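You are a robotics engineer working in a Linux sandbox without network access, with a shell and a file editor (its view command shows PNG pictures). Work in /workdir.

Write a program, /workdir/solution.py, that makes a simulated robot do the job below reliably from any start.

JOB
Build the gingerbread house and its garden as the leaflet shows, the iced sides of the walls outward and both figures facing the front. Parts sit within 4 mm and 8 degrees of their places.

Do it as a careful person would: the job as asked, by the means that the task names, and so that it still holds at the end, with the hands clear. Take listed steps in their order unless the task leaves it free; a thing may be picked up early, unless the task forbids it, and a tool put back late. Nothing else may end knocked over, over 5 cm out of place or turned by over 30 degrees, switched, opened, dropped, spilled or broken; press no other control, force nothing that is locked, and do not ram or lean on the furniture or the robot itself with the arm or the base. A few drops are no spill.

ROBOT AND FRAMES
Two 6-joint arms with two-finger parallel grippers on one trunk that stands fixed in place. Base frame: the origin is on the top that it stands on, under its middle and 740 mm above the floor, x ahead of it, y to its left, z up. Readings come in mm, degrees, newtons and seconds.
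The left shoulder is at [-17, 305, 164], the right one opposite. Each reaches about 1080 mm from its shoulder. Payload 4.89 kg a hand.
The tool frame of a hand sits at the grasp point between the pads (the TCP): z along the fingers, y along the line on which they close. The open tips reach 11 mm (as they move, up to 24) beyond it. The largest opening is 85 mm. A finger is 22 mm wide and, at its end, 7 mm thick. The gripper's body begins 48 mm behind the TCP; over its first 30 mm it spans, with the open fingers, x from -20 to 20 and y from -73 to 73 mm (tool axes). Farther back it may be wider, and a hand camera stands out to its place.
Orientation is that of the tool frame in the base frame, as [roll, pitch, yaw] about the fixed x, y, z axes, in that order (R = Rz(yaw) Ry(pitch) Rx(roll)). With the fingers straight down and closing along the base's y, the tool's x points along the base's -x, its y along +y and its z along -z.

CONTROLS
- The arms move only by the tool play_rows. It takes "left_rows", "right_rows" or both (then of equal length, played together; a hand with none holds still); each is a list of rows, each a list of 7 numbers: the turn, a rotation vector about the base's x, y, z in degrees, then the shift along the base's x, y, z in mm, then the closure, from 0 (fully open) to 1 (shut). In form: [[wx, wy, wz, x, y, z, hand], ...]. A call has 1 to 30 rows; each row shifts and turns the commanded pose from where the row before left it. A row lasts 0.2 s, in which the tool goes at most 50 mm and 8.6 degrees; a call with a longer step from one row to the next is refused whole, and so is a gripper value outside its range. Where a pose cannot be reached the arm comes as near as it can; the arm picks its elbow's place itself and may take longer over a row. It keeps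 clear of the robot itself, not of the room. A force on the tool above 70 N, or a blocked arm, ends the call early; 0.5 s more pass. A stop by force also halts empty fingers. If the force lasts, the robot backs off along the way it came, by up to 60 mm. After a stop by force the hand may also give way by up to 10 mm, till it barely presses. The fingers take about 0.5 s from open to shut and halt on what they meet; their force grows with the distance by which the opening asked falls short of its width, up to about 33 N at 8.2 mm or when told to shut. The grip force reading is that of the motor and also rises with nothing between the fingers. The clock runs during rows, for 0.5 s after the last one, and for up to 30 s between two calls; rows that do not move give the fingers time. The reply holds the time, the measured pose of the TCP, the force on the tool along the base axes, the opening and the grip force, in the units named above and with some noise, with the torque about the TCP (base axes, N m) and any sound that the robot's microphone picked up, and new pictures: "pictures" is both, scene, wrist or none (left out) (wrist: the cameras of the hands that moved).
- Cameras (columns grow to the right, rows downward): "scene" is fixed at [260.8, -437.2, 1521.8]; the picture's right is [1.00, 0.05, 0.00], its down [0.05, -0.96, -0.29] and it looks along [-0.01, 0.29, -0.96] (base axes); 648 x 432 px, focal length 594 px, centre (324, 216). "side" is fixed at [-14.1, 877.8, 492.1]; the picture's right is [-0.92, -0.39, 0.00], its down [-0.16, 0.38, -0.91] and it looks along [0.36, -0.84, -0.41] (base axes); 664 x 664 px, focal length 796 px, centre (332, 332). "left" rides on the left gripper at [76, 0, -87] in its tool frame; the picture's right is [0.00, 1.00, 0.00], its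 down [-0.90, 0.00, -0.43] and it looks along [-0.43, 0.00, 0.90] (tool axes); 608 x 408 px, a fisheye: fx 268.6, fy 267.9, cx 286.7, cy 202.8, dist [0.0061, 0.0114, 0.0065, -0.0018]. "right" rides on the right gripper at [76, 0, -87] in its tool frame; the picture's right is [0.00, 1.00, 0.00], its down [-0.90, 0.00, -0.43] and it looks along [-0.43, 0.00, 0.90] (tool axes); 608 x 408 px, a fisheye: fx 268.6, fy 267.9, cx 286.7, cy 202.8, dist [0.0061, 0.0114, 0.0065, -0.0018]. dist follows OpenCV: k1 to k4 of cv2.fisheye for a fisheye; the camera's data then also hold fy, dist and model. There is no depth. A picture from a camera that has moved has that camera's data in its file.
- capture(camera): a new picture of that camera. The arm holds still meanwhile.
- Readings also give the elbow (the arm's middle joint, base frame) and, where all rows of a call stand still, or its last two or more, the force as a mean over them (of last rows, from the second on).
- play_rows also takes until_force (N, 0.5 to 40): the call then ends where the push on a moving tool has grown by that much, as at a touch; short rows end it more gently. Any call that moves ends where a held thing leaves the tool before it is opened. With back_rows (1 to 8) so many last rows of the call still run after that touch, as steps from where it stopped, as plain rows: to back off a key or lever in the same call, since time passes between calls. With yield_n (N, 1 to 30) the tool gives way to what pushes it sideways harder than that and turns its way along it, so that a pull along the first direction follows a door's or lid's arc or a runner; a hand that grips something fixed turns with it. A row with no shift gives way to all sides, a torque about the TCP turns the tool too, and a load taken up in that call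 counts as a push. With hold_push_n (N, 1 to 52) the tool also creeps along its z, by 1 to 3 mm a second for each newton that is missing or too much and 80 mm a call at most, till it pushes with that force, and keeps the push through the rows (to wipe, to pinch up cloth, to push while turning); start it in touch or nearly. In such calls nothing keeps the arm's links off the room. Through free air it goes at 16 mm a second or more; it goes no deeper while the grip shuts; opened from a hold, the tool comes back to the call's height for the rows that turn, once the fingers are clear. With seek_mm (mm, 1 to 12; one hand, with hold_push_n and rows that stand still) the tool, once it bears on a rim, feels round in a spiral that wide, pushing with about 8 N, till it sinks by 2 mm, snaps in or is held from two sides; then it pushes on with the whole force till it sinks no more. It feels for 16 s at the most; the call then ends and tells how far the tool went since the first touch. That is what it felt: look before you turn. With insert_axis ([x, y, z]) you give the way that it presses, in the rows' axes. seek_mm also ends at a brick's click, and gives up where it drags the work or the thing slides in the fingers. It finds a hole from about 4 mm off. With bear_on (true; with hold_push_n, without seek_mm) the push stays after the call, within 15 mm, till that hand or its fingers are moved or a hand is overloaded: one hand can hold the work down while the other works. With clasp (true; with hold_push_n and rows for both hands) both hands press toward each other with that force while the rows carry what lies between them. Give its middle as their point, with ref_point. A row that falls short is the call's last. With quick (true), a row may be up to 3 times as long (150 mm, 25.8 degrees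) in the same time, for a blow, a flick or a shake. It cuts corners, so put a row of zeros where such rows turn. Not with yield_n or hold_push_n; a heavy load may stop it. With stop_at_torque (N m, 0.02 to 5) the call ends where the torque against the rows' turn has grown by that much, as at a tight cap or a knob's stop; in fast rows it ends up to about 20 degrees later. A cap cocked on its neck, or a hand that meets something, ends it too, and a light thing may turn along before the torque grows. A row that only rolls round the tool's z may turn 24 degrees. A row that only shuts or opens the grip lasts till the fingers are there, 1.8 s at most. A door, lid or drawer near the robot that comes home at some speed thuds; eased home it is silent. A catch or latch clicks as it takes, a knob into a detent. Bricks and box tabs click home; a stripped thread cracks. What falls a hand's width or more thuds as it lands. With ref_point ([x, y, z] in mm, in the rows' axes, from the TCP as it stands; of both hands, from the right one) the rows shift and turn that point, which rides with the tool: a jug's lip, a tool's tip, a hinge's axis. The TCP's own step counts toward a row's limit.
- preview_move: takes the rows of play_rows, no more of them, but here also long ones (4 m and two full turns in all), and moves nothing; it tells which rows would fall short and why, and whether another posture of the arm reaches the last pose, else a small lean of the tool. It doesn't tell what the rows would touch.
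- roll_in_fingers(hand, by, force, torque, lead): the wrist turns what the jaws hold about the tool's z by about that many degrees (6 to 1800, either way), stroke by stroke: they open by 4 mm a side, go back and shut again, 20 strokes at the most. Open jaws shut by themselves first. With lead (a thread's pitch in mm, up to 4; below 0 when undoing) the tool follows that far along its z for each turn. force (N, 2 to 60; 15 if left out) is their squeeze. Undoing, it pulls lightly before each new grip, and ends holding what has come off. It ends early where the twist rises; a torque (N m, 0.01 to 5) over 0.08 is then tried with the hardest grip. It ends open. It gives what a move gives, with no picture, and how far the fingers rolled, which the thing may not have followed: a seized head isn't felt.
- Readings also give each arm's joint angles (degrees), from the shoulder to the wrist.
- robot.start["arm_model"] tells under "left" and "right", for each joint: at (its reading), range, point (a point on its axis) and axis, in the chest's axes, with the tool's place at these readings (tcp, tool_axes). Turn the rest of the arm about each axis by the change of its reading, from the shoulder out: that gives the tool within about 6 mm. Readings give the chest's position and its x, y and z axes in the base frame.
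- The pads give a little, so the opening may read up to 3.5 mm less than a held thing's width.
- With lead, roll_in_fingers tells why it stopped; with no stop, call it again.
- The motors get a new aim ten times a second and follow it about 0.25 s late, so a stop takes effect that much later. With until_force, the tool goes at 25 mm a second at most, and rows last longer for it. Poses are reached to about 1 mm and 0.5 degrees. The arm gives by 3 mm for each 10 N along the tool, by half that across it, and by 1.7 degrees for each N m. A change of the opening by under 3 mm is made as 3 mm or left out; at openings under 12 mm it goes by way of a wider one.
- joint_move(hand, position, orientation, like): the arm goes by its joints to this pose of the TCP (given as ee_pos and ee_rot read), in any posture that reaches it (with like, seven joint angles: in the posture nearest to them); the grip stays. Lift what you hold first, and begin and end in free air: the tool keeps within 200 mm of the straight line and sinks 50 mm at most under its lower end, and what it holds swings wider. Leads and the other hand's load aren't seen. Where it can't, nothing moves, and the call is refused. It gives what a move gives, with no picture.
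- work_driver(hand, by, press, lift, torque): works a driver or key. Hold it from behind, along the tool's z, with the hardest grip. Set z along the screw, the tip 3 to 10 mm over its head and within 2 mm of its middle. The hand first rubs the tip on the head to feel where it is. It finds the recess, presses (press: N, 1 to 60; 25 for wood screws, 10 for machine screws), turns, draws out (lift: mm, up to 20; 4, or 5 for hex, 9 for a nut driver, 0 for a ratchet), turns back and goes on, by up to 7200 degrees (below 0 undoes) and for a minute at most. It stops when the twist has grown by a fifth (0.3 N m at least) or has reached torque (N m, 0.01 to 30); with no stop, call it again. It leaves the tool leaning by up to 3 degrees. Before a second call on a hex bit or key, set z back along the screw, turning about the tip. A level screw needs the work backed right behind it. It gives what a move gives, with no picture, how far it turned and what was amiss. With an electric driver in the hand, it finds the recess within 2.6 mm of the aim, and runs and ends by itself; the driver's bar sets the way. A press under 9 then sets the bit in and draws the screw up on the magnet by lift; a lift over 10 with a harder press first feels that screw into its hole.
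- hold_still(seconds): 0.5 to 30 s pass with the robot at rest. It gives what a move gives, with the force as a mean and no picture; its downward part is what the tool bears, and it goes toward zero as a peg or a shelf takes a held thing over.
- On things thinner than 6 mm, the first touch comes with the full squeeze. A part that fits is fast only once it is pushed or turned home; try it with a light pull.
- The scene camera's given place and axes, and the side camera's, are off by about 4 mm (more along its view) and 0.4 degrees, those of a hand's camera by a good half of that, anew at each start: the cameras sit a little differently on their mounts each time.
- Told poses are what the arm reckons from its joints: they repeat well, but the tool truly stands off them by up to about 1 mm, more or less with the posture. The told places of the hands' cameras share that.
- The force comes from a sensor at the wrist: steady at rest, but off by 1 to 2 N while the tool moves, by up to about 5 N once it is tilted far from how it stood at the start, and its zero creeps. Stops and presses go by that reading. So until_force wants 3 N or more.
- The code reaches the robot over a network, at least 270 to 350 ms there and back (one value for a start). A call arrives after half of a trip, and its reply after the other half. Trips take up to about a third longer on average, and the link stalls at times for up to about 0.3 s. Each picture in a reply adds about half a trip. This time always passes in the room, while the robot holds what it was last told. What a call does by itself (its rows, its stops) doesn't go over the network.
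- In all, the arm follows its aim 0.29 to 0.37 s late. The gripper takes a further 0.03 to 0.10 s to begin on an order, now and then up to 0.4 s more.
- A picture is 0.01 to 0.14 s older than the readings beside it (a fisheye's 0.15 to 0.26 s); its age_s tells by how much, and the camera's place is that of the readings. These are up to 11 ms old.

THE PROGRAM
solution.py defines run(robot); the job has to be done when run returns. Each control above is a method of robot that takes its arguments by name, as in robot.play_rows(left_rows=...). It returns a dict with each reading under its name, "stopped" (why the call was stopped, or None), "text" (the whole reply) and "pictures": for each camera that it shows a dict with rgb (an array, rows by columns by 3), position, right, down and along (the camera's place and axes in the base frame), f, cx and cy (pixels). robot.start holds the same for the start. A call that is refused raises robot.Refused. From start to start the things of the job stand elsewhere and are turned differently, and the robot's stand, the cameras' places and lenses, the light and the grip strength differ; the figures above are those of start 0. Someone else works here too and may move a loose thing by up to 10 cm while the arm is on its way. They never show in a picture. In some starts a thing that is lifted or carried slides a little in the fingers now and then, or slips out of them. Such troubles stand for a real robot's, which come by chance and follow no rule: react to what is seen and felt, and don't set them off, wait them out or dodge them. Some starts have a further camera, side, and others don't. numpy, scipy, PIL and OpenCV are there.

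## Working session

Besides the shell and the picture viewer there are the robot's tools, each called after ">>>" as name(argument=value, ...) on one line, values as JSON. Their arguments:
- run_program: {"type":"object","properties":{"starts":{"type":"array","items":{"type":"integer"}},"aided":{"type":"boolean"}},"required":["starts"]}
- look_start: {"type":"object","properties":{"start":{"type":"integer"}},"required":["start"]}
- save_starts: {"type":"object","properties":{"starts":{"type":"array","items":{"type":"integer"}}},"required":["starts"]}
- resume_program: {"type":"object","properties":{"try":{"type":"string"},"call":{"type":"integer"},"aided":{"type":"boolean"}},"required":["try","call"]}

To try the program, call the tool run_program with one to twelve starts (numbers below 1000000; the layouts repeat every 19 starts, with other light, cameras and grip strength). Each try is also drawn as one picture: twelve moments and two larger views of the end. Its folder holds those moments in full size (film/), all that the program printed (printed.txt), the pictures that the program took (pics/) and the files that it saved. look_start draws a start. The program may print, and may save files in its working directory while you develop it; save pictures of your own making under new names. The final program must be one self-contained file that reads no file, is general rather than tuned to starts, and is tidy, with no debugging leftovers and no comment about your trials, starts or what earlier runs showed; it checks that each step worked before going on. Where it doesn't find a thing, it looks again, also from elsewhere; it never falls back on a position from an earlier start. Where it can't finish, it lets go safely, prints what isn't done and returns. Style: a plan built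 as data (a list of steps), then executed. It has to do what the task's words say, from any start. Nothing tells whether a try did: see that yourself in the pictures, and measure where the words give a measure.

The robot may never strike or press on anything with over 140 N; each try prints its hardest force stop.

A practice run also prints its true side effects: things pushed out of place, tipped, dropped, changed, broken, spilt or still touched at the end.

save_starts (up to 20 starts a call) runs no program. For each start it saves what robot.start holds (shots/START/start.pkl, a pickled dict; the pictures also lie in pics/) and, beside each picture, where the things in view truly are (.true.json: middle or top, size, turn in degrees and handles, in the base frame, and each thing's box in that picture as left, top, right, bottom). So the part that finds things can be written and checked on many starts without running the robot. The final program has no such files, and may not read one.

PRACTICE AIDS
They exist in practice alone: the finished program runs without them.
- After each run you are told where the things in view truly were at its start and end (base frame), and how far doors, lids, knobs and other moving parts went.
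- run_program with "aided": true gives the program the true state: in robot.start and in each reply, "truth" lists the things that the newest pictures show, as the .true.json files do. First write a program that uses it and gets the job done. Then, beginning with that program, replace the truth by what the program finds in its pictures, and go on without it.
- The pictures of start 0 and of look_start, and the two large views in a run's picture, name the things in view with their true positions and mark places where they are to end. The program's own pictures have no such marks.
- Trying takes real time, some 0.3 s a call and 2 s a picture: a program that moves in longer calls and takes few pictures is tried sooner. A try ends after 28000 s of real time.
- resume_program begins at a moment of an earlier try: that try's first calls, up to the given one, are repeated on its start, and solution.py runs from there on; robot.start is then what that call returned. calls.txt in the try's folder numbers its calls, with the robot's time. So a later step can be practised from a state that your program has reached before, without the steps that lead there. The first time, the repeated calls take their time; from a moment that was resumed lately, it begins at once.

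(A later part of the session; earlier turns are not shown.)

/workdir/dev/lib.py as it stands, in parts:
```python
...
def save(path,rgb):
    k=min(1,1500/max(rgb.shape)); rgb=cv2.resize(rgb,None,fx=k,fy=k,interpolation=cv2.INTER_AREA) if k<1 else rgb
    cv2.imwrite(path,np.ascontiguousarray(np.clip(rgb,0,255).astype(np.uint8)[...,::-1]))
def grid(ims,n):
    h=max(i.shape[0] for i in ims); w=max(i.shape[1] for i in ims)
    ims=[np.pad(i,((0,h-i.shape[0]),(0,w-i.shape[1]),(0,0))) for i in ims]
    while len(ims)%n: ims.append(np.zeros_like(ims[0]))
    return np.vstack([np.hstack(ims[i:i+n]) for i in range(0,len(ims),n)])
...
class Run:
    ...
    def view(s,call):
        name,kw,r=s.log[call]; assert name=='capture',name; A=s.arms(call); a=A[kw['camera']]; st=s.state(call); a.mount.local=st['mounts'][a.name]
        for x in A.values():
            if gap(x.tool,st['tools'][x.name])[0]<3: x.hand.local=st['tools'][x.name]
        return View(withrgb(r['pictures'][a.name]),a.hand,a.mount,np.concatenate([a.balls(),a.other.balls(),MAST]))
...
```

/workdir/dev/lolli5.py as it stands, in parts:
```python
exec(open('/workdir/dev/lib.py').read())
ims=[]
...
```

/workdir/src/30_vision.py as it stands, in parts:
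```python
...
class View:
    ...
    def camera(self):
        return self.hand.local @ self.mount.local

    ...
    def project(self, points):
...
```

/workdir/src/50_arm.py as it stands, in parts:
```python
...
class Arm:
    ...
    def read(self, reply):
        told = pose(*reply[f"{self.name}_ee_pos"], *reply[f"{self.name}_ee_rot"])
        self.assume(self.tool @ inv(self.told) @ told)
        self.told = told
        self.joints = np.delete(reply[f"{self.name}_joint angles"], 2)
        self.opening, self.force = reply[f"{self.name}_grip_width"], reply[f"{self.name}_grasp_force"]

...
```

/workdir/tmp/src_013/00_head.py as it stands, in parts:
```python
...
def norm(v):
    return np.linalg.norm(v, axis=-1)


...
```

View /workdir/tmp/a.png

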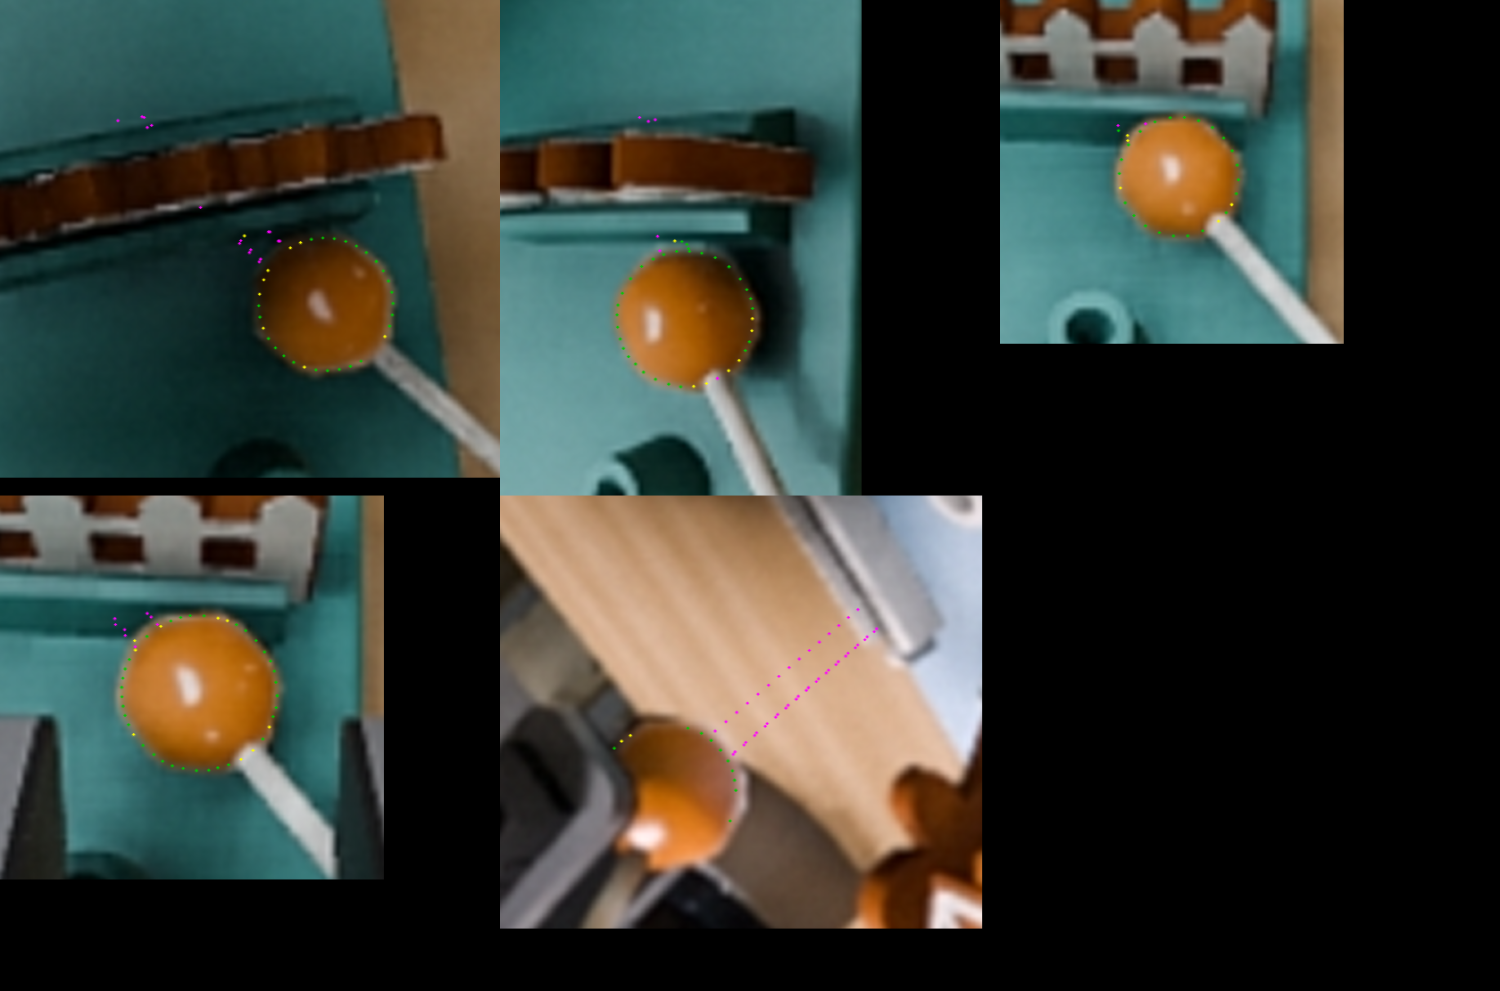

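```bash
cd /workdir; cat src/30_vision.py src/35_search.py
```

```text
# ----------------------------------------------------------------------------
# Vision: the shapes are drawn as a camera should see them and fitted to its edges
# ----------------------------------------------------------------------------


class Body:
    """A shape, or a mere frame, at a pose that is given in its parent or else in the base frame."""

    def __init__(self, name, shape=None, local=None, parent=None, kind=None):
        self.name, self.shape, self.local, self.parent, self.kind = name, shape, local, parent, kind

    @property
    def world(self):
        return self.parent.world @ self.local if self.parent else self.local

    def chain(self):
        return [self, *(self.parent.chain() if self.parent else ())]

    def put(self, world, parent=None):
        self.local, self.parent = inv(parent.world) @ world if parent else world, parent


class View:
    """A picture from a hand's camera. `balls` stand for the robot, which hides a part of the scene."""

    def __init__(self, picture, hand, mount, balls):
        self.rgb = np.asarray(picture["rgb"], np.float32)
        self.focal = np.array([picture["f"], picture.get("fy", picture["f"])])
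        self.centre = np.array([picture["cx"], picture["cy"]])
        self.fisheye = picture.get("model") == "fisheye"
        self.distortion = np.r_[np.asarray(picture.get("dist", np.zeros(4)))[::-1], 1.0]
        self.hand, self.mount = hand, mount
        self.robot_depth = self.depth_of(balls)

    @property
    def camera(self):
        return self.hand.local @ self.mount.local

    def depth_of(self, balls):
        image = np.full(self.rgb.shape[:2], 1e5, np.float32)
        eye, axis = self.camera[:3, 3], self.camera[:3, 2]
        turn = np.arange(12)[:, None] * np.pi / 6
        for ball in balls[np.argsort(-norm(balls[:, :3] - eye))]:
            distance, ray = norm(ball[:3] - eye), unit(ball[:3] - eye)
            if distance > 1.3 * ball[3] and ray @ axis > 0.2:
                side = unit(np.cross(ray, axis + 1e-3))
                rim = np.cos(turn) * side + np.sin(turn) * np.cross(ray, side)
                outline = self.project(eye + 100 * (ray + rim * math.tan(math.asin(ball[3] / distance))))
                cv2.fillConvexPoly(image, np.round(outline).astype(np.int32), float(distance - ball[3]))
        return image

    def project(self, points):
        q = apply(inv(self.camera), points)
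        if self.fisheye:
            radius = np.maximum(norm(q[..., :2]), 1e-9)
            angle = np.minimum(np.arctan2(radius, q[..., 2]), 1.5)
            scale = angle * np.polyval(self.distortion, angle ** 2) / radius
        else:
            scale = 1 / np.maximum(q[..., 2], 1.0)
        return self.centre + self.focal * q[..., :2] * scale[..., None]

    def rays(self, pixels):
        q = (np.asarray(pixels, float) - self.centre) / self.focal
        radius = np.maximum(norm(q), 1e-9)
        angle = np.arctan(radius)
        for _ in range(6 if self.fisheye else 0):
            angle = radius / np.polyval(self.distortion, angle ** 2)
        rays = np.concatenate([q * (np.sin(angle) / radius)[..., None], np.cos(angle)[..., None]], -1)
        return rays @ self.camera[:3, :3].T

    def shows(self, pixels, border=3):
        height, width = self.rgb.shape[:2]
        inside = np.all((pixels > border) & (pixels < np.array([width, height]) - 1 - border), axis=-1)
        return inside & (norm((pixels - self.centre) / self.focal) < 1.1) if self.fisheye else inside

    def colours(self, pixels):
        """The picture at a two-dimensional array of pixel positions."""
        pixels = pixels.astype(np.float32)
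        return cv2.remap(self.rgb, pixels[..., 0], pixels[..., 1], cv2.INTER_LINEAR, borderMode=cv2.BORDER_REPLICATE)

    def draw(self, bodies, pixels):
        """Expected colour and depth at these pixels, and whether the robot shows there."""
        rays, origin = self.rays(pixels).reshape(-1, 3), self.camera[:3, 3]
        depth = np.where(rays[:, 2] < -0.1, origin[2] / np.maximum(-rays[:, 2], 0.1), 1e4)
        colour = np.where(depth[:, None] < 1e4, WOOD, ROOM).astype(float)
        for body in bodies:
            T = body.world
            d, normal, c = body.shape.cast(apply(inv(T), origin), rays @ T[:3, :3])
            nearer = d < depth
            depth[nearer] = d[nearer]
            colour[nearer] = c[nearer] * np.clip(0.64 + 0.48 * normal[nearer] @ T[2, :3], 0.5, 1.0)[:, None]
        size = pixels.shape[:-1]
        return colour.reshape(*size, 3), depth.reshape(size), look_up(self.robot_depth, pixels) < depth.reshape(size)


def look_up(image, pixels):
    column, row = np.moveaxis(np.round(pixels).astype(int), -1, 0)
    return image[np.clip(row, 0, image.shape[0] - 1), np.clip(column, 0, image.shape[1] - 1)]


OPPONENT = np.array([[0.13, 0.13, 0.13], [1.0, -1.0, 0.0], [0.0, 1.0, -1.0]]).T
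HALF_PIXELS = np.arange(-5, 6) * 0.5
WINDOW = np.exp(-0.5 * (HALF_PIXELS / 1.5) ** 2)


class Edges:
    """Points on those edges of a body that should show in a view, each with its expected colour step."""

    def __init__(self, view, body, bodies, spacing=4.0):
        self.view, self.body = view, body
        shape, T = body.shape, body.world
        eye = apply(inv(T), view.camera[:3, 3])
        facing = np.einsum("esk,ek->es", shape.sides, eye - shape.ends[:, 0]) > 0
        sharp = np.einsum("ek,ek->e", shape.sides[:, 0], shape.sides[:, 1]) < 0.9
        chosen = np.flatnonzero((facing[:, 0] != facing[:, 1]) | (facing.all(1) & sharp))
        ends = view.project(apply(T, shape.ends[chosen]))
        counts = np.floor(np.minimum(norm(ends[:, 1] - ends[:, 0]), 600) / spacing + 0.6).astype(int)
        self.edge = np.repeat(chosen, counts)
        self.fraction = np.concatenate([[], *((np.arange(n) + 0.5) / max(n, 1) for n in counts)])
        span = shape.ends[self.edge, 1] - shape.ends[self.edge, 0]
        self.points, self.tangents = shape.ends[self.edge, 0] + self.fraction[:, None] * span, unit(span)
        self.keep(view.shows(self.locate()[0]))

        _, depth, _ = view.draw(bodies, self.locate()[0])
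        self.keep(depth > norm(self.points - eye) - 1.0)
        pixels, normals = self.locate()
        across = np.arange(-6, 7) * 0.5 + 0.25
        colour, _, hidden = view.draw(bodies, pixels[:, None] + across[:-1, None] * normals[:, None])
        steps = np.diff(colour @ OPPONENT, axis=1) / (colour.mean((1, 2))[:, None, None] + 25)
        own = norm(steps[:, 5])
        blur = np.exp(-0.5 * ((HALF_PIXELS[:, None] - HALF_PIXELS) / 0.7) ** 2)
        pattern = np.einsum("ij,njc->nic", blur / blur[5].sum(), steps) * WINDOW[:, None]
        strength = np.sqrt((pattern ** 2).sum((1, 2)))
        good = (own > 0.05) & (strength > 0.018) & ~hidden.any(1)
        self.keep(good)
        self.pattern, self.strength = (pattern / np.maximum(strength, 1e-9)[:, None, None])[good], strength[good]
        self.targets = self.normals = self.weights = None

    def keep(self, mask):
        self.points, self.tangents = self.points[mask], self.tangents[mask]
        self.edge, self.fraction = self.edge[mask], self.fraction[mask]

    def locate(self):
        T = self.body.world
        pixels = self.view.project(apply(T, self.points))
        along = unit(self.view.project(apply(T, self.points + 0.2 * self.tangents)) - pixels)
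        return pixels, along[:, ::-1] * [-1, 1]

    def match(self, reach):
        """Looks across each edge, up to reach pixels, for the expected colour step."""
        pixels, normals = self.locate()
        self.targets, self.normals, self.weights = pixels, normals, np.zeros(len(pixels))
        if not len(pixels):
            return
        half = int(round(2 * reach)) + 1
        across = np.arange(-half - 6, half + 6) * 0.5 + 0.25
        line = pixels[:, None] + across[:, None] * normals[:, None]
        along = normals[:, None, ::-1] * [1, -1]
        colour = sum(self.view.colours(line + k * along) for k in (-1, 0, 1)) / 3
        slide = np.lib.stride_tricks.sliding_window_view
        steps = slide(np.diff(colour @ OPPONENT, axis=1), 11, axis=1) * WINDOW
        brightness = slide(colour.mean(2), 12, axis=1).mean(2) + 25
        response = np.einsum("nsck,nkc->ns", steps, self.pattern)
        likeness = response / np.sqrt((steps ** 2).sum((2, 3)) + 1e-5 * brightness ** 2)
        contrast = np.minimum(response / brightness / self.strength[:, None], 1.0)
        offsets = np.arange(-half, half + 1) * 0.5
        peak = np.zeros(response.shape, bool)
        peak[:, 1:-1] = (response[:, 1:-1] >= response[:, :-2]) & (response[:, 1:-1] > response[:, 2:])
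        quality = np.where(peak & (contrast > 0.2) & (likeness > 0.5), np.sqrt(np.abs(contrast)) * likeness ** 2, 0)
        best = np.clip((quality * np.exp(-0.5 * (offsets / reach) ** 2)).argmax(1), 1, 2 * half - 1)
        rows = np.arange(len(best))
        before, at, after = (response[rows, best + k] for k in (-1, 0, 1))
        fine = np.clip(0.5 * (before - after) / np.minimum(before - 2 * at + after, -1e-9), -0.5, 0.5)
        self.targets = pixels + (offsets[best] + 0.5 * fine)[:, None] * normals
        self.weights = quality[rows, best] * np.minimum(self.strength / 0.05, 1.0)

    def misses(self):
        return ((self.locate()[0] - self.targets) * self.normals).sum(1)

    def slopes(self):
        """How the misses change with a twist of each frame that carries the body or the camera."""
        points = apply(self.body.world, self.points)
        here = self.view.project(points)
        gradient = np.stack([((self.view.project(points + 0.1 * axis) - here) * self.normals).sum(1) / 0.1
                             for axis in np.eye(3)], axis=1)
        links = [(link, link.world, 1) for link in self.body.chain()]
        links += [(self.view.hand, self.view.hand.local, -1), (self.view.mount, self.view.camera, -1)]
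        result = []
        for link, frame, sign in links:
            g = sign * gradient @ frame[:3, :3]
            result.append((link, np.c_[g, np.radians(np.cross(apply(inv(frame), points), g))]))
        return result

    def agreement(self):
        """The weight of the points that lie on a matching edge, and the weight to be expected."""
        worth = np.minimum(self.strength / 0.05, 1.0)
        found = worth * (self.weights > 0) * np.exp(-0.5 * (self.misses() / 0.9) ** 2)
        return found.sum(), worth.sum() * self.body.shape.clarity


@dataclass(frozen=True)
class Match:
    """How many of a body's edge points were found in the pictures, and how many were expected."""
    found: float
    expected: float

    @property
    def share(self):
        return self.found / (self.expected + 3)

    @property
    def score(self):
        return self.found - 0.3 * self.expected

    @property
    def good(self):
        return self.share > 0.5

    @property
    def missing(self):
        return self.expected > 15 and self.share < 0.4


def fit(views, bodies, shown, play, reaches=(7, 4, 2.5, 1.5), spacing=4.0):
    """Moves the frames in `play` till the edges of the `shown` bodies lie on those of the pictures.

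    `play` gives for each frame how far it may be off in each of its own six directions. Returns a match
    for each shown body."""
    start = {link: link.local for link in play}
    column = {link: slice(6 * i, 6 * i + 6) for i, link in enumerate(play)}
    spread = np.maximum(np.concatenate([[], *play.values()]), 1e-4)
    groups = []
    for stage, reach in enumerate(reaches):
        if stage in (0, len(reaches) - 2):
            groups = [Edges(view, body, bodies, spacing) for view in views for body in shown]
        for edges in groups:
            edges.match(reach)
        slopes = [np.zeros((len(edges.points), len(spread))) for edges in groups]
        for edges, J in zip(groups, slopes):
            for link, slope in edges.slopes():
                if link in play:
                    J[:, column[link]] += slope
        for scale in (0.6 * reach, 0.35 * reach, 0.25 * reach) if play else ():
            away = np.concatenate([twist_of(inv(start[link]) @ link.local) for link in play])
            normal, pull = np.diag(spread ** -2.0), -away / spread ** 2
            for edges, J in zip(groups, slopes):
                misses = edges.misses()
                weights = edges.weights / (1 + (misses / scale) ** 2) ** 2
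                normal += J.T @ (J * weights[:, None])
                pull -= J.T @ (weights * misses)
            change = np.linalg.solve(normal, pull)
            for link in play:
                link.local = link.local @ twisted(change[column[link]])
    return {body: Match(*np.sum([edges.agreement() for edges in groups if edges.body is body], axis=0)) for body in shown}


def settle(views, bodies, body, frame, starts, play):
    """Fits the body by the frame that carries it, from each of several starts, and keeps the best outcome.

    A start is a pose of the frame and how much it is disliked. Returns the match."""
    def tried(start, cost):
        frame.local = start
        match = fit(views, bodies, [body], {frame: play}, (9, 5, 2.5, 1.5))[body]
        return match.score - cost, frame.local, match

    _, frame.local, match = max(itertools.starmap(tried, starts), key=lambda outcome: outcome[0])
    return match


# ----------------------------------------------------------------------------
# Search: a thing is sought where the pictures show its colours and the known things don't explain them
# ----------------------------------------------------------------------------

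WORK_AREA = np.array([[40.0, -620.0], [680.0, 720.0]])


def tones(rgb):
    """Brightness and two measures of hue, scaled so that like colours lie within about 1 of each other."""
    return np.log(np.asarray(rgb, np.float32) + 30) @ np.float32([[0.9, 6, 3], [0.9, -6, 3], [0.9, 0, -6]])


def commonest(samples):
    samples = samples[::len(samples) // 300 + 1]
    return samples[np.exp(-norm(samples[:, None] - samples) ** 2 * 3).sum(1).argmax()]


class Evidence:
    """How the colours of a picture differ from those of the known bodies, its colour cast aside."""

    def __init__(self, view, bodies):
        height, width = view.rgb.shape[:2]
        pixels = np.stack(np.meshgrid(np.arange(0.5, width, 2), np.arange(0.5, height, 2)), -1)
        drawn, depth, hidden = view.draw(bodies, pixels)
        ground = view.camera[:2, 3] + view.rays(pixels)[..., :2] * depth[..., None]
        usable = ~hidden & view.shows(pixels) & ((ground > WORK_AREA[0]) & (ground < WORK_AREA[1])).all(-1)
        expected, seen = tones(drawn), tones(view.colours(pixels))
        areas = [(drawn == colour).all(-1) & usable for colour in (WOOD, TEAL, SNOW)]
        casts = [(area, commonest((seen - expected)[area])) for area in areas if np.count_nonzero(area) > 200]
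        lit = expected + (np.mean([cast for _, cast in casts], axis=0) if casts else 0)
        for area, cast in casts:
            lit[area] = expected[area] + cast
        self.expected, lit, depth = (cv2.resize(image, (width, height), interpolation=cv2.INTER_NEAREST)
                                     for image in (expected, lit, depth))
        self.view, self.depth = view, np.minimum(depth + 8, view.robot_depth)
        seen = tones(cv2.GaussianBlur(view.rgb, (0, 0), 0.6))
        changes = np.array([seen - np.roll(lit, shift, (0, 1)) for shift in ((0, 0), (2, 0), (-2, 0), (0, 2), (0, -2))])
        self.change = unit(changes[0]) * norm(changes).min(0)[..., None]

    def at(self, points, colour):
        """How much the picture speaks for a new thing of this colour at the points, and whether it shows them."""
        pixels = self.view.project(points)
        shown = self.view.shows(pixels) & (norm(points - self.view.camera[:3, 3]) < look_up(self.depth, pixels))
        change, wanted = look_up(self.change, pixels), tones(colour) - look_up(self.expected, pixels)
        size = np.clip(2 * (norm(change) - 0.3) / (norm(wanted) + 0.2), 0, 1)
        cosine = np.maximum((unit(change) * unit(wanted)).sum(-1), 0)
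        return (size * (1.25 * cosine ** 4 - 0.25) - 0.3) * shown, shown


def family_of(body, bodies):
    return [body, *(other for other in bodies if body in other.chain()[1:])]


def skin(family, count=130):
    """Points, colours and signs: on the upper side of these bodies, and round them, where the colour should end."""
    random = np.random.default_rng(0)
    T, shape = family[0].world, family[0].shape

    def seen_through(targets, rays):
        origins = targets - 400 * rays
        casts = [body.shape.cast(apply(inv(body.world), origins), rays @ body.world[:3, :3]) for body in family]
        depths, _, colours = map(np.array, zip(*casts))
        first, index = depths.argmin(0), np.arange(len(rays))
        return depths[first, index] - 400, colours[first, index]

    inner = random.uniform(shape.low - 2, shape.high + 2, (2 * count, 3))
    rim = random.normal(random.choice(shape.balls[:, :3], 4 * count), 1 + shape.radius / 40)
    targets = apply(T, random.permutation(np.concatenate([inner, rim])))
    rays = unit(random.normal([0, 0, -1], [0.3, 0.3, 0], targets.shape))
    depths, colours = seen_through(targets, rays)
    hit = np.flatnonzero(depths < np.inf)[:count]
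    points, colours = targets[hit] + depths[hit, None] * rays[hit], colours[hit]

    around = apply(T, random.choice(shape.balls[:, :3], 20 * count))
    around += (6 + shape.radius / 20) * unit(random.normal(0, [1, 1, 0], around.shape))
    for ray in unit([(0.3, 0, -1), (-0.3, 0, -1), (0, 0.3, -1), (0, -0.3, -1)]):
        around = around[np.isinf(seen_through(around, np.tile(ray, (len(around), 1)))[0])]
    around = around[:2 * count // 3]
    colours = np.concatenate([colours, colours[norm(around[:, None] - points).argmin(1)]])
    return np.concatenate([points, around]), colours, np.repeat([1, -1], [len(points), len(around)])


def candidates(evidence, body, bodies, rests, yaws, area, count):
    """The likeliest poses of the body: one of its resting poses, turned, and shifted to a point of the area."""
    pitch = float(np.clip(body.shape.radius / 18, 2.5, 9))
    margin = int(2 * body.shape.radius / pitch) + 6
    xs, ys = (np.arange(-margin, int((high - low) / pitch) + 1 + margin) * pitch + low for low, high in area.T)
    grid = np.stack([*np.meshgrid(xs, ys, indexing="ij"), np.zeros((len(xs), len(ys)))], -1)

    @functools.cache
    def plan_view(level, colour):
        values, shown = np.sum([e.at(grid + level * pitch * UP, colour) for e in evidence], axis=0)
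        return (values / (shown + 0.3)).astype(np.float32)

    found = []
    for rest in rests:
        body.put(rest)
        points, colours, signs = skin(family_of(body, bodies))
        for yaw in np.arange(*yaws, 6 if body.shape.radius > 60 else 12):
            cells = np.round(apply(pose(yaw=yaw), points) / pitch).astype(int)
            score = sum(sign * plan_view(k, tuple(colour))[margin + i:i - margin, margin + j:j - margin]
                        for (i, j, k), colour, sign in zip(cells, colours, signs)) / len(cells)
            for _ in range(3):
                i, j = np.unravel_index(score.argmax(), score.shape)
                found.append((score[i, j], pose(xs[margin + i], ys[margin + j], yaw=yaw) @ rest))
                score[max(i - 8, 0):i + 9, max(j - 8, 0):j + 9] = -9
    best = []
    for score, T in sorted(found, key=lambda item: -item[0]):
        if len(best) < count and not any(body.shape.alike(T, other, 12, 25) for other in best):
            best.append(T)
    return best


def search(views, bodies, body, rests, play, yaws=(0, 360), area=WORK_AREA, count=6):
    """Puts the body where it fits the pictures best, if it fits well anywhere. Returns whether it does."""
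    family = family_of(body, bodies)
    known = [other for other in bodies if other not in family]
    evidence = [Evidence(view, known) for view in views]
    before = body.local, body.parent

    def tried(T):
        body.put(T)
        match = fit(views, known + family, family, {body: play}, (9, 6, 4, 2.5, 1.5))[body]
        points, colours, signs = skin(family)
        values, shown = np.sum([e.at(points[signs > 0], colours[signs > 0]) for e in evidence], axis=(0, 2))
        doubles = sum(other.shape is body.shape and body.shape.alike(body.world, other.world, 12, 25) for other in known)
        return match.share + 0.7 * values / (shown + 10) - doubles, body.local

    results = sorted(map(tried, candidates(evidence, body, bodies, rests, yaws, area, count)), key=lambda r: -r[0])
    score, T = max([results[0], *(tried(T) for _, T in results[:2])], key=lambda result: result[0])
    body.local, body.parent = (T, None) if score > 0.6 else before
    return score > 0.6
```

```bash
cd /workdir; export OMP_NUM_THREADS=1; grep -n "placed\|SETBACK\|survey\|stopped\|chose\|inspected\|pick\|STEP" runs/013_start14/log.txt | cut -c1-200 | sed -n 18,60p; grep -A8 "survey lost" runs/013_start14/log.txt | sed -n 20,60p | grep -v "lolli\|tray\|leaflet\|stick" | cut -c1-120
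```

```text
111:[184 p58 t462]   placed right wall off by [-0.4  0.2 -0.1  0.4  0.1 -0.1]
112:[184 p58 t462] STEP left roof panel 0
114:[188 p60 t473]   inspected roof panel [231.4 387.2   7.7   0.3  -0.2 -90.9] -> [231.4 386.9   8.7   0.1  -0.  -90.8] cpu 8
116:[192 p62 t490]   inspected roof panel [191.3 -91.1   7.7   0.9   0.  -90.3] -> [191.1 -91.    8.   -0.1  -0.1 -90.2] cpu 8
117:[192 p62 t490]   chose left roof panel [291.1 179.1  91.1  40.    0.  179.9] cost 4.8 cpu 5
118:[192 p62 t490]   pick left roof panel [191.1 -91.    8.   -0.1  -0.1 -90.2] grip 0 tilt 0 tool in part [  -0.     0.    33.5 -180.     0.   105. ]
135:[220 p74 t569]   placed left roof panel off by [-0.1  0.1  0.3 -0.  -0.3 -0.3]
136:[220 p74 t569] STEP right roof panel 0
137:[220 p74 t569]   chose right roof panel [290.9 119.8  91.   40.   -0.   -0. ] cost 5.5 cpu 1
138:[220 p74 t569]   pick left roof panel [231.4 386.9   8.7   0.1  -0.  -90.8] grip 1 tilt 24 tool in part [   0.     3.8   35.2 -180.   -24.   -90. ]
143:[231 p76 t604]    stopped: stopped in row 19 (left hand): the held thing left the tool; the commanded pose is now the measured one [-0.3, 0.2, -0.1]
145:[231 p76 t604] SETBACK the roof panel has slipped out of the fingers
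146:[247 p80 t643] survey lost [] cpu 30
156:[247 p80 t643] STEP left wall 1
158:[252 p82 t695] SETBACK the wall is not where it seemed to be
159:[268 p86 t742] survey lost ['wall'] cpu 18
168:[285 p90 t800] survey lost ['wall'] cpu 18
177:[303 p94 t861] survey lost ['wall'] cpu 17
186:[303 p94 t861] STEP left wall 2
187:[303 p94 t861] SETBACK there is no way to bring a wall to its place
188:[319 p98 t917] survey lost ['wall'] cpu 17
197:[331 p101 t965] survey lost ['wall'] cpu 15
206:[349 p105 t1023] survey lost ['wall'] cpu 19
215:[349 p105 t1023] STEP left wall 3
216:[349 p105 t1023] SETBACK there is no way to bring a wall to its place
217:[365 p109 t1087] survey lost ['wall'] cpu 19
226:[383 p113 t1155] survey lost ['wall'] cpu 18
235:[395 p116 t1203] survey lost ['wall'] cpu 15
244:[395 p116 t1203] STEP left wall 4
245:[395 p116 t1203] SETBACK there is no way to bring a wall to its place
246:[411 p120 t1262] survey lost ['wall'] cpu 18
255:[429 p124 t1328] survey lost ['wall'] cpu 19
264:[446 p128 t1390] survey lost [] cpu 18
274:[446 p128 t1390] STEP left wall 5
276:[450 p130 t1422] SETBACK the wall is not where it seemed to be
277:[466 p134 t1464] survey lost ['wall'] cpu 18
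286:[484 p138 t1526] survey lost ['wall'] cpu 17
295:[500 p142 t1578] survey lost ['wall'] cpu 16
304:[500 p142 t1578] STEP left wall 6
305:[500 p142 t1578] SETBACK there is no way to bring a wall to its place
306:[516 p146 t1633] survey lost ['wall'] cpu 17
315:[534 p150 t1701] survey lost ['wall'] cpu 18
324:[550 p154 t1755] survey lost ['wall'] cpu 18
--
[268 p86 t742] survey lost ['wall'] cpu 18
[268 p86 t742]        board [255.4 149.7  -0.    0.    0.1 -90. ]
[268 p86 t742]        roof panel [ 257.2   42.1   23.7   -0.2   -2.2 -158.2]
[285 p90 t800] survey lost ['wall'] cpu 18
[285 p90 t800]        board [255.2 149.7  -0.2   0.    0.1 -90. ]
[285 p90 t800]        roof panel [ 257.2   42.1   23.7   -0.2   -2.2 -158.2]
[303 p94 t861] survey lost ['wall'] cpu 17
[303 p94 t861]        board [255.  149.6  -0.1  -0.    0.1 -90. ]
[303 p94 t861]        roof panel [ 257.2   42.1   23.7   -0.2   -2.2 -158.2]
--
[319 p98 t917] survey lost ['wall'] cpu 17
[319 p98 t917]        board [255.2 149.5  -0.1  -0.    0.1 -90. ]
[319 p98 t917]        roof panel [ 257.2   42.1   23.7   -0.2   -2.2 -158.2]
[331 p101 t965] survey lost ['wall'] cpu 15
[331 p101 t965]        board [254.9 149.4  -0.5   0.    0.  -90. ]
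```

```bash
cd /workdir; export OMP_NUM_THREADS=1; sed -n 146,158p runs/013_start14/log.txt | cut -c1-200; cat > dev/v.py <<'EOF'
# usage: v.py RUN a b [x y z half]: raw pictures of calls a..b, cropped round a point
exec(open('/workdir/dev/lib.py').read())
R=Run(sys.argv[1]); a,b=map(int,sys.argv[2:4]); ims=[]
for c in range(a,b+1):
    if R.log[c][0]=='capture':
        v=R.view(c); im=v.rgb
        if len(sys.argv)>4:
            P=np.array(list(map(float,sys.argv[4:7]))); h=float(sys.argv[7]); px=v.project(P); r=270*h/norm(P-v.camera[:3,3])
            M=np.array([[200/r,0,200-px[0]*200/r],[0,200/r,200-px[1]*200/r]]); im=cv2.warpAffine(im,M,(400,400),flags=cv2.INTER_CUBIC)
        im=np.ascontiguousarray(np.clip(im,0,255).astype(np.uint8)); cv2.putText(im,str(c),(5,15),0,0.5,(255,255,0),1); ims.append(im)
save('/workdir/tmp/a.png',grid(ims,3))
EOF
python dev/v.py 013_start14 232 253 270 100 40 170
```

```text
[247 p80 t643] survey lost [] cpu 30
[247 p80 t643]        board [255.5 149.4  -0.    0.    0.  -90. ]
[247 p80 t643]        tray [255.6 434.4  -0.1   0.   -0.1 -90. ]
[247 p80 t643]        wall [267.2  50.2   0.8   8.6   1.4  66.5]
[247 p80 t643]        tray [ 252.9 -139.8   -0.2    0.     0.   -89.7]
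[247 p80 t643]        leaflet [429.2 210.7   0.1   0.    0.  -97.6]
[247 p80 t643]        candy stick [ 255.3 -102.2   15.3   -0.1    0.   -90.1]
[247 p80 t643]        orange lollipop [247.6 510.9  50.9  -2.4   0.  120. ]
[247 p80 t643]        purple lollipop [ 245.6 -209.1   56.    -0.4    1.   180. ]
[247 p80 t643]        roof panel [ 257.2   42.1   23.7   -0.2   -2.2 -158.2]
[247 p80 t643] STEP left wall 1
[252 p82 t695]    fit 2 board 0.81/1060 [-1.  -0.1 -0.  -0.   0.  -0.1]; tray 0.82/727 [ 0.1 -0.4  0.   0.   0.   0.1]; wall 0.30/199 [ 0.1 -0.   0.   0.  -0.1 -0.1] cpu 0.5
[252 p82 t695] SETBACK the wall is not where it seemed to be
```

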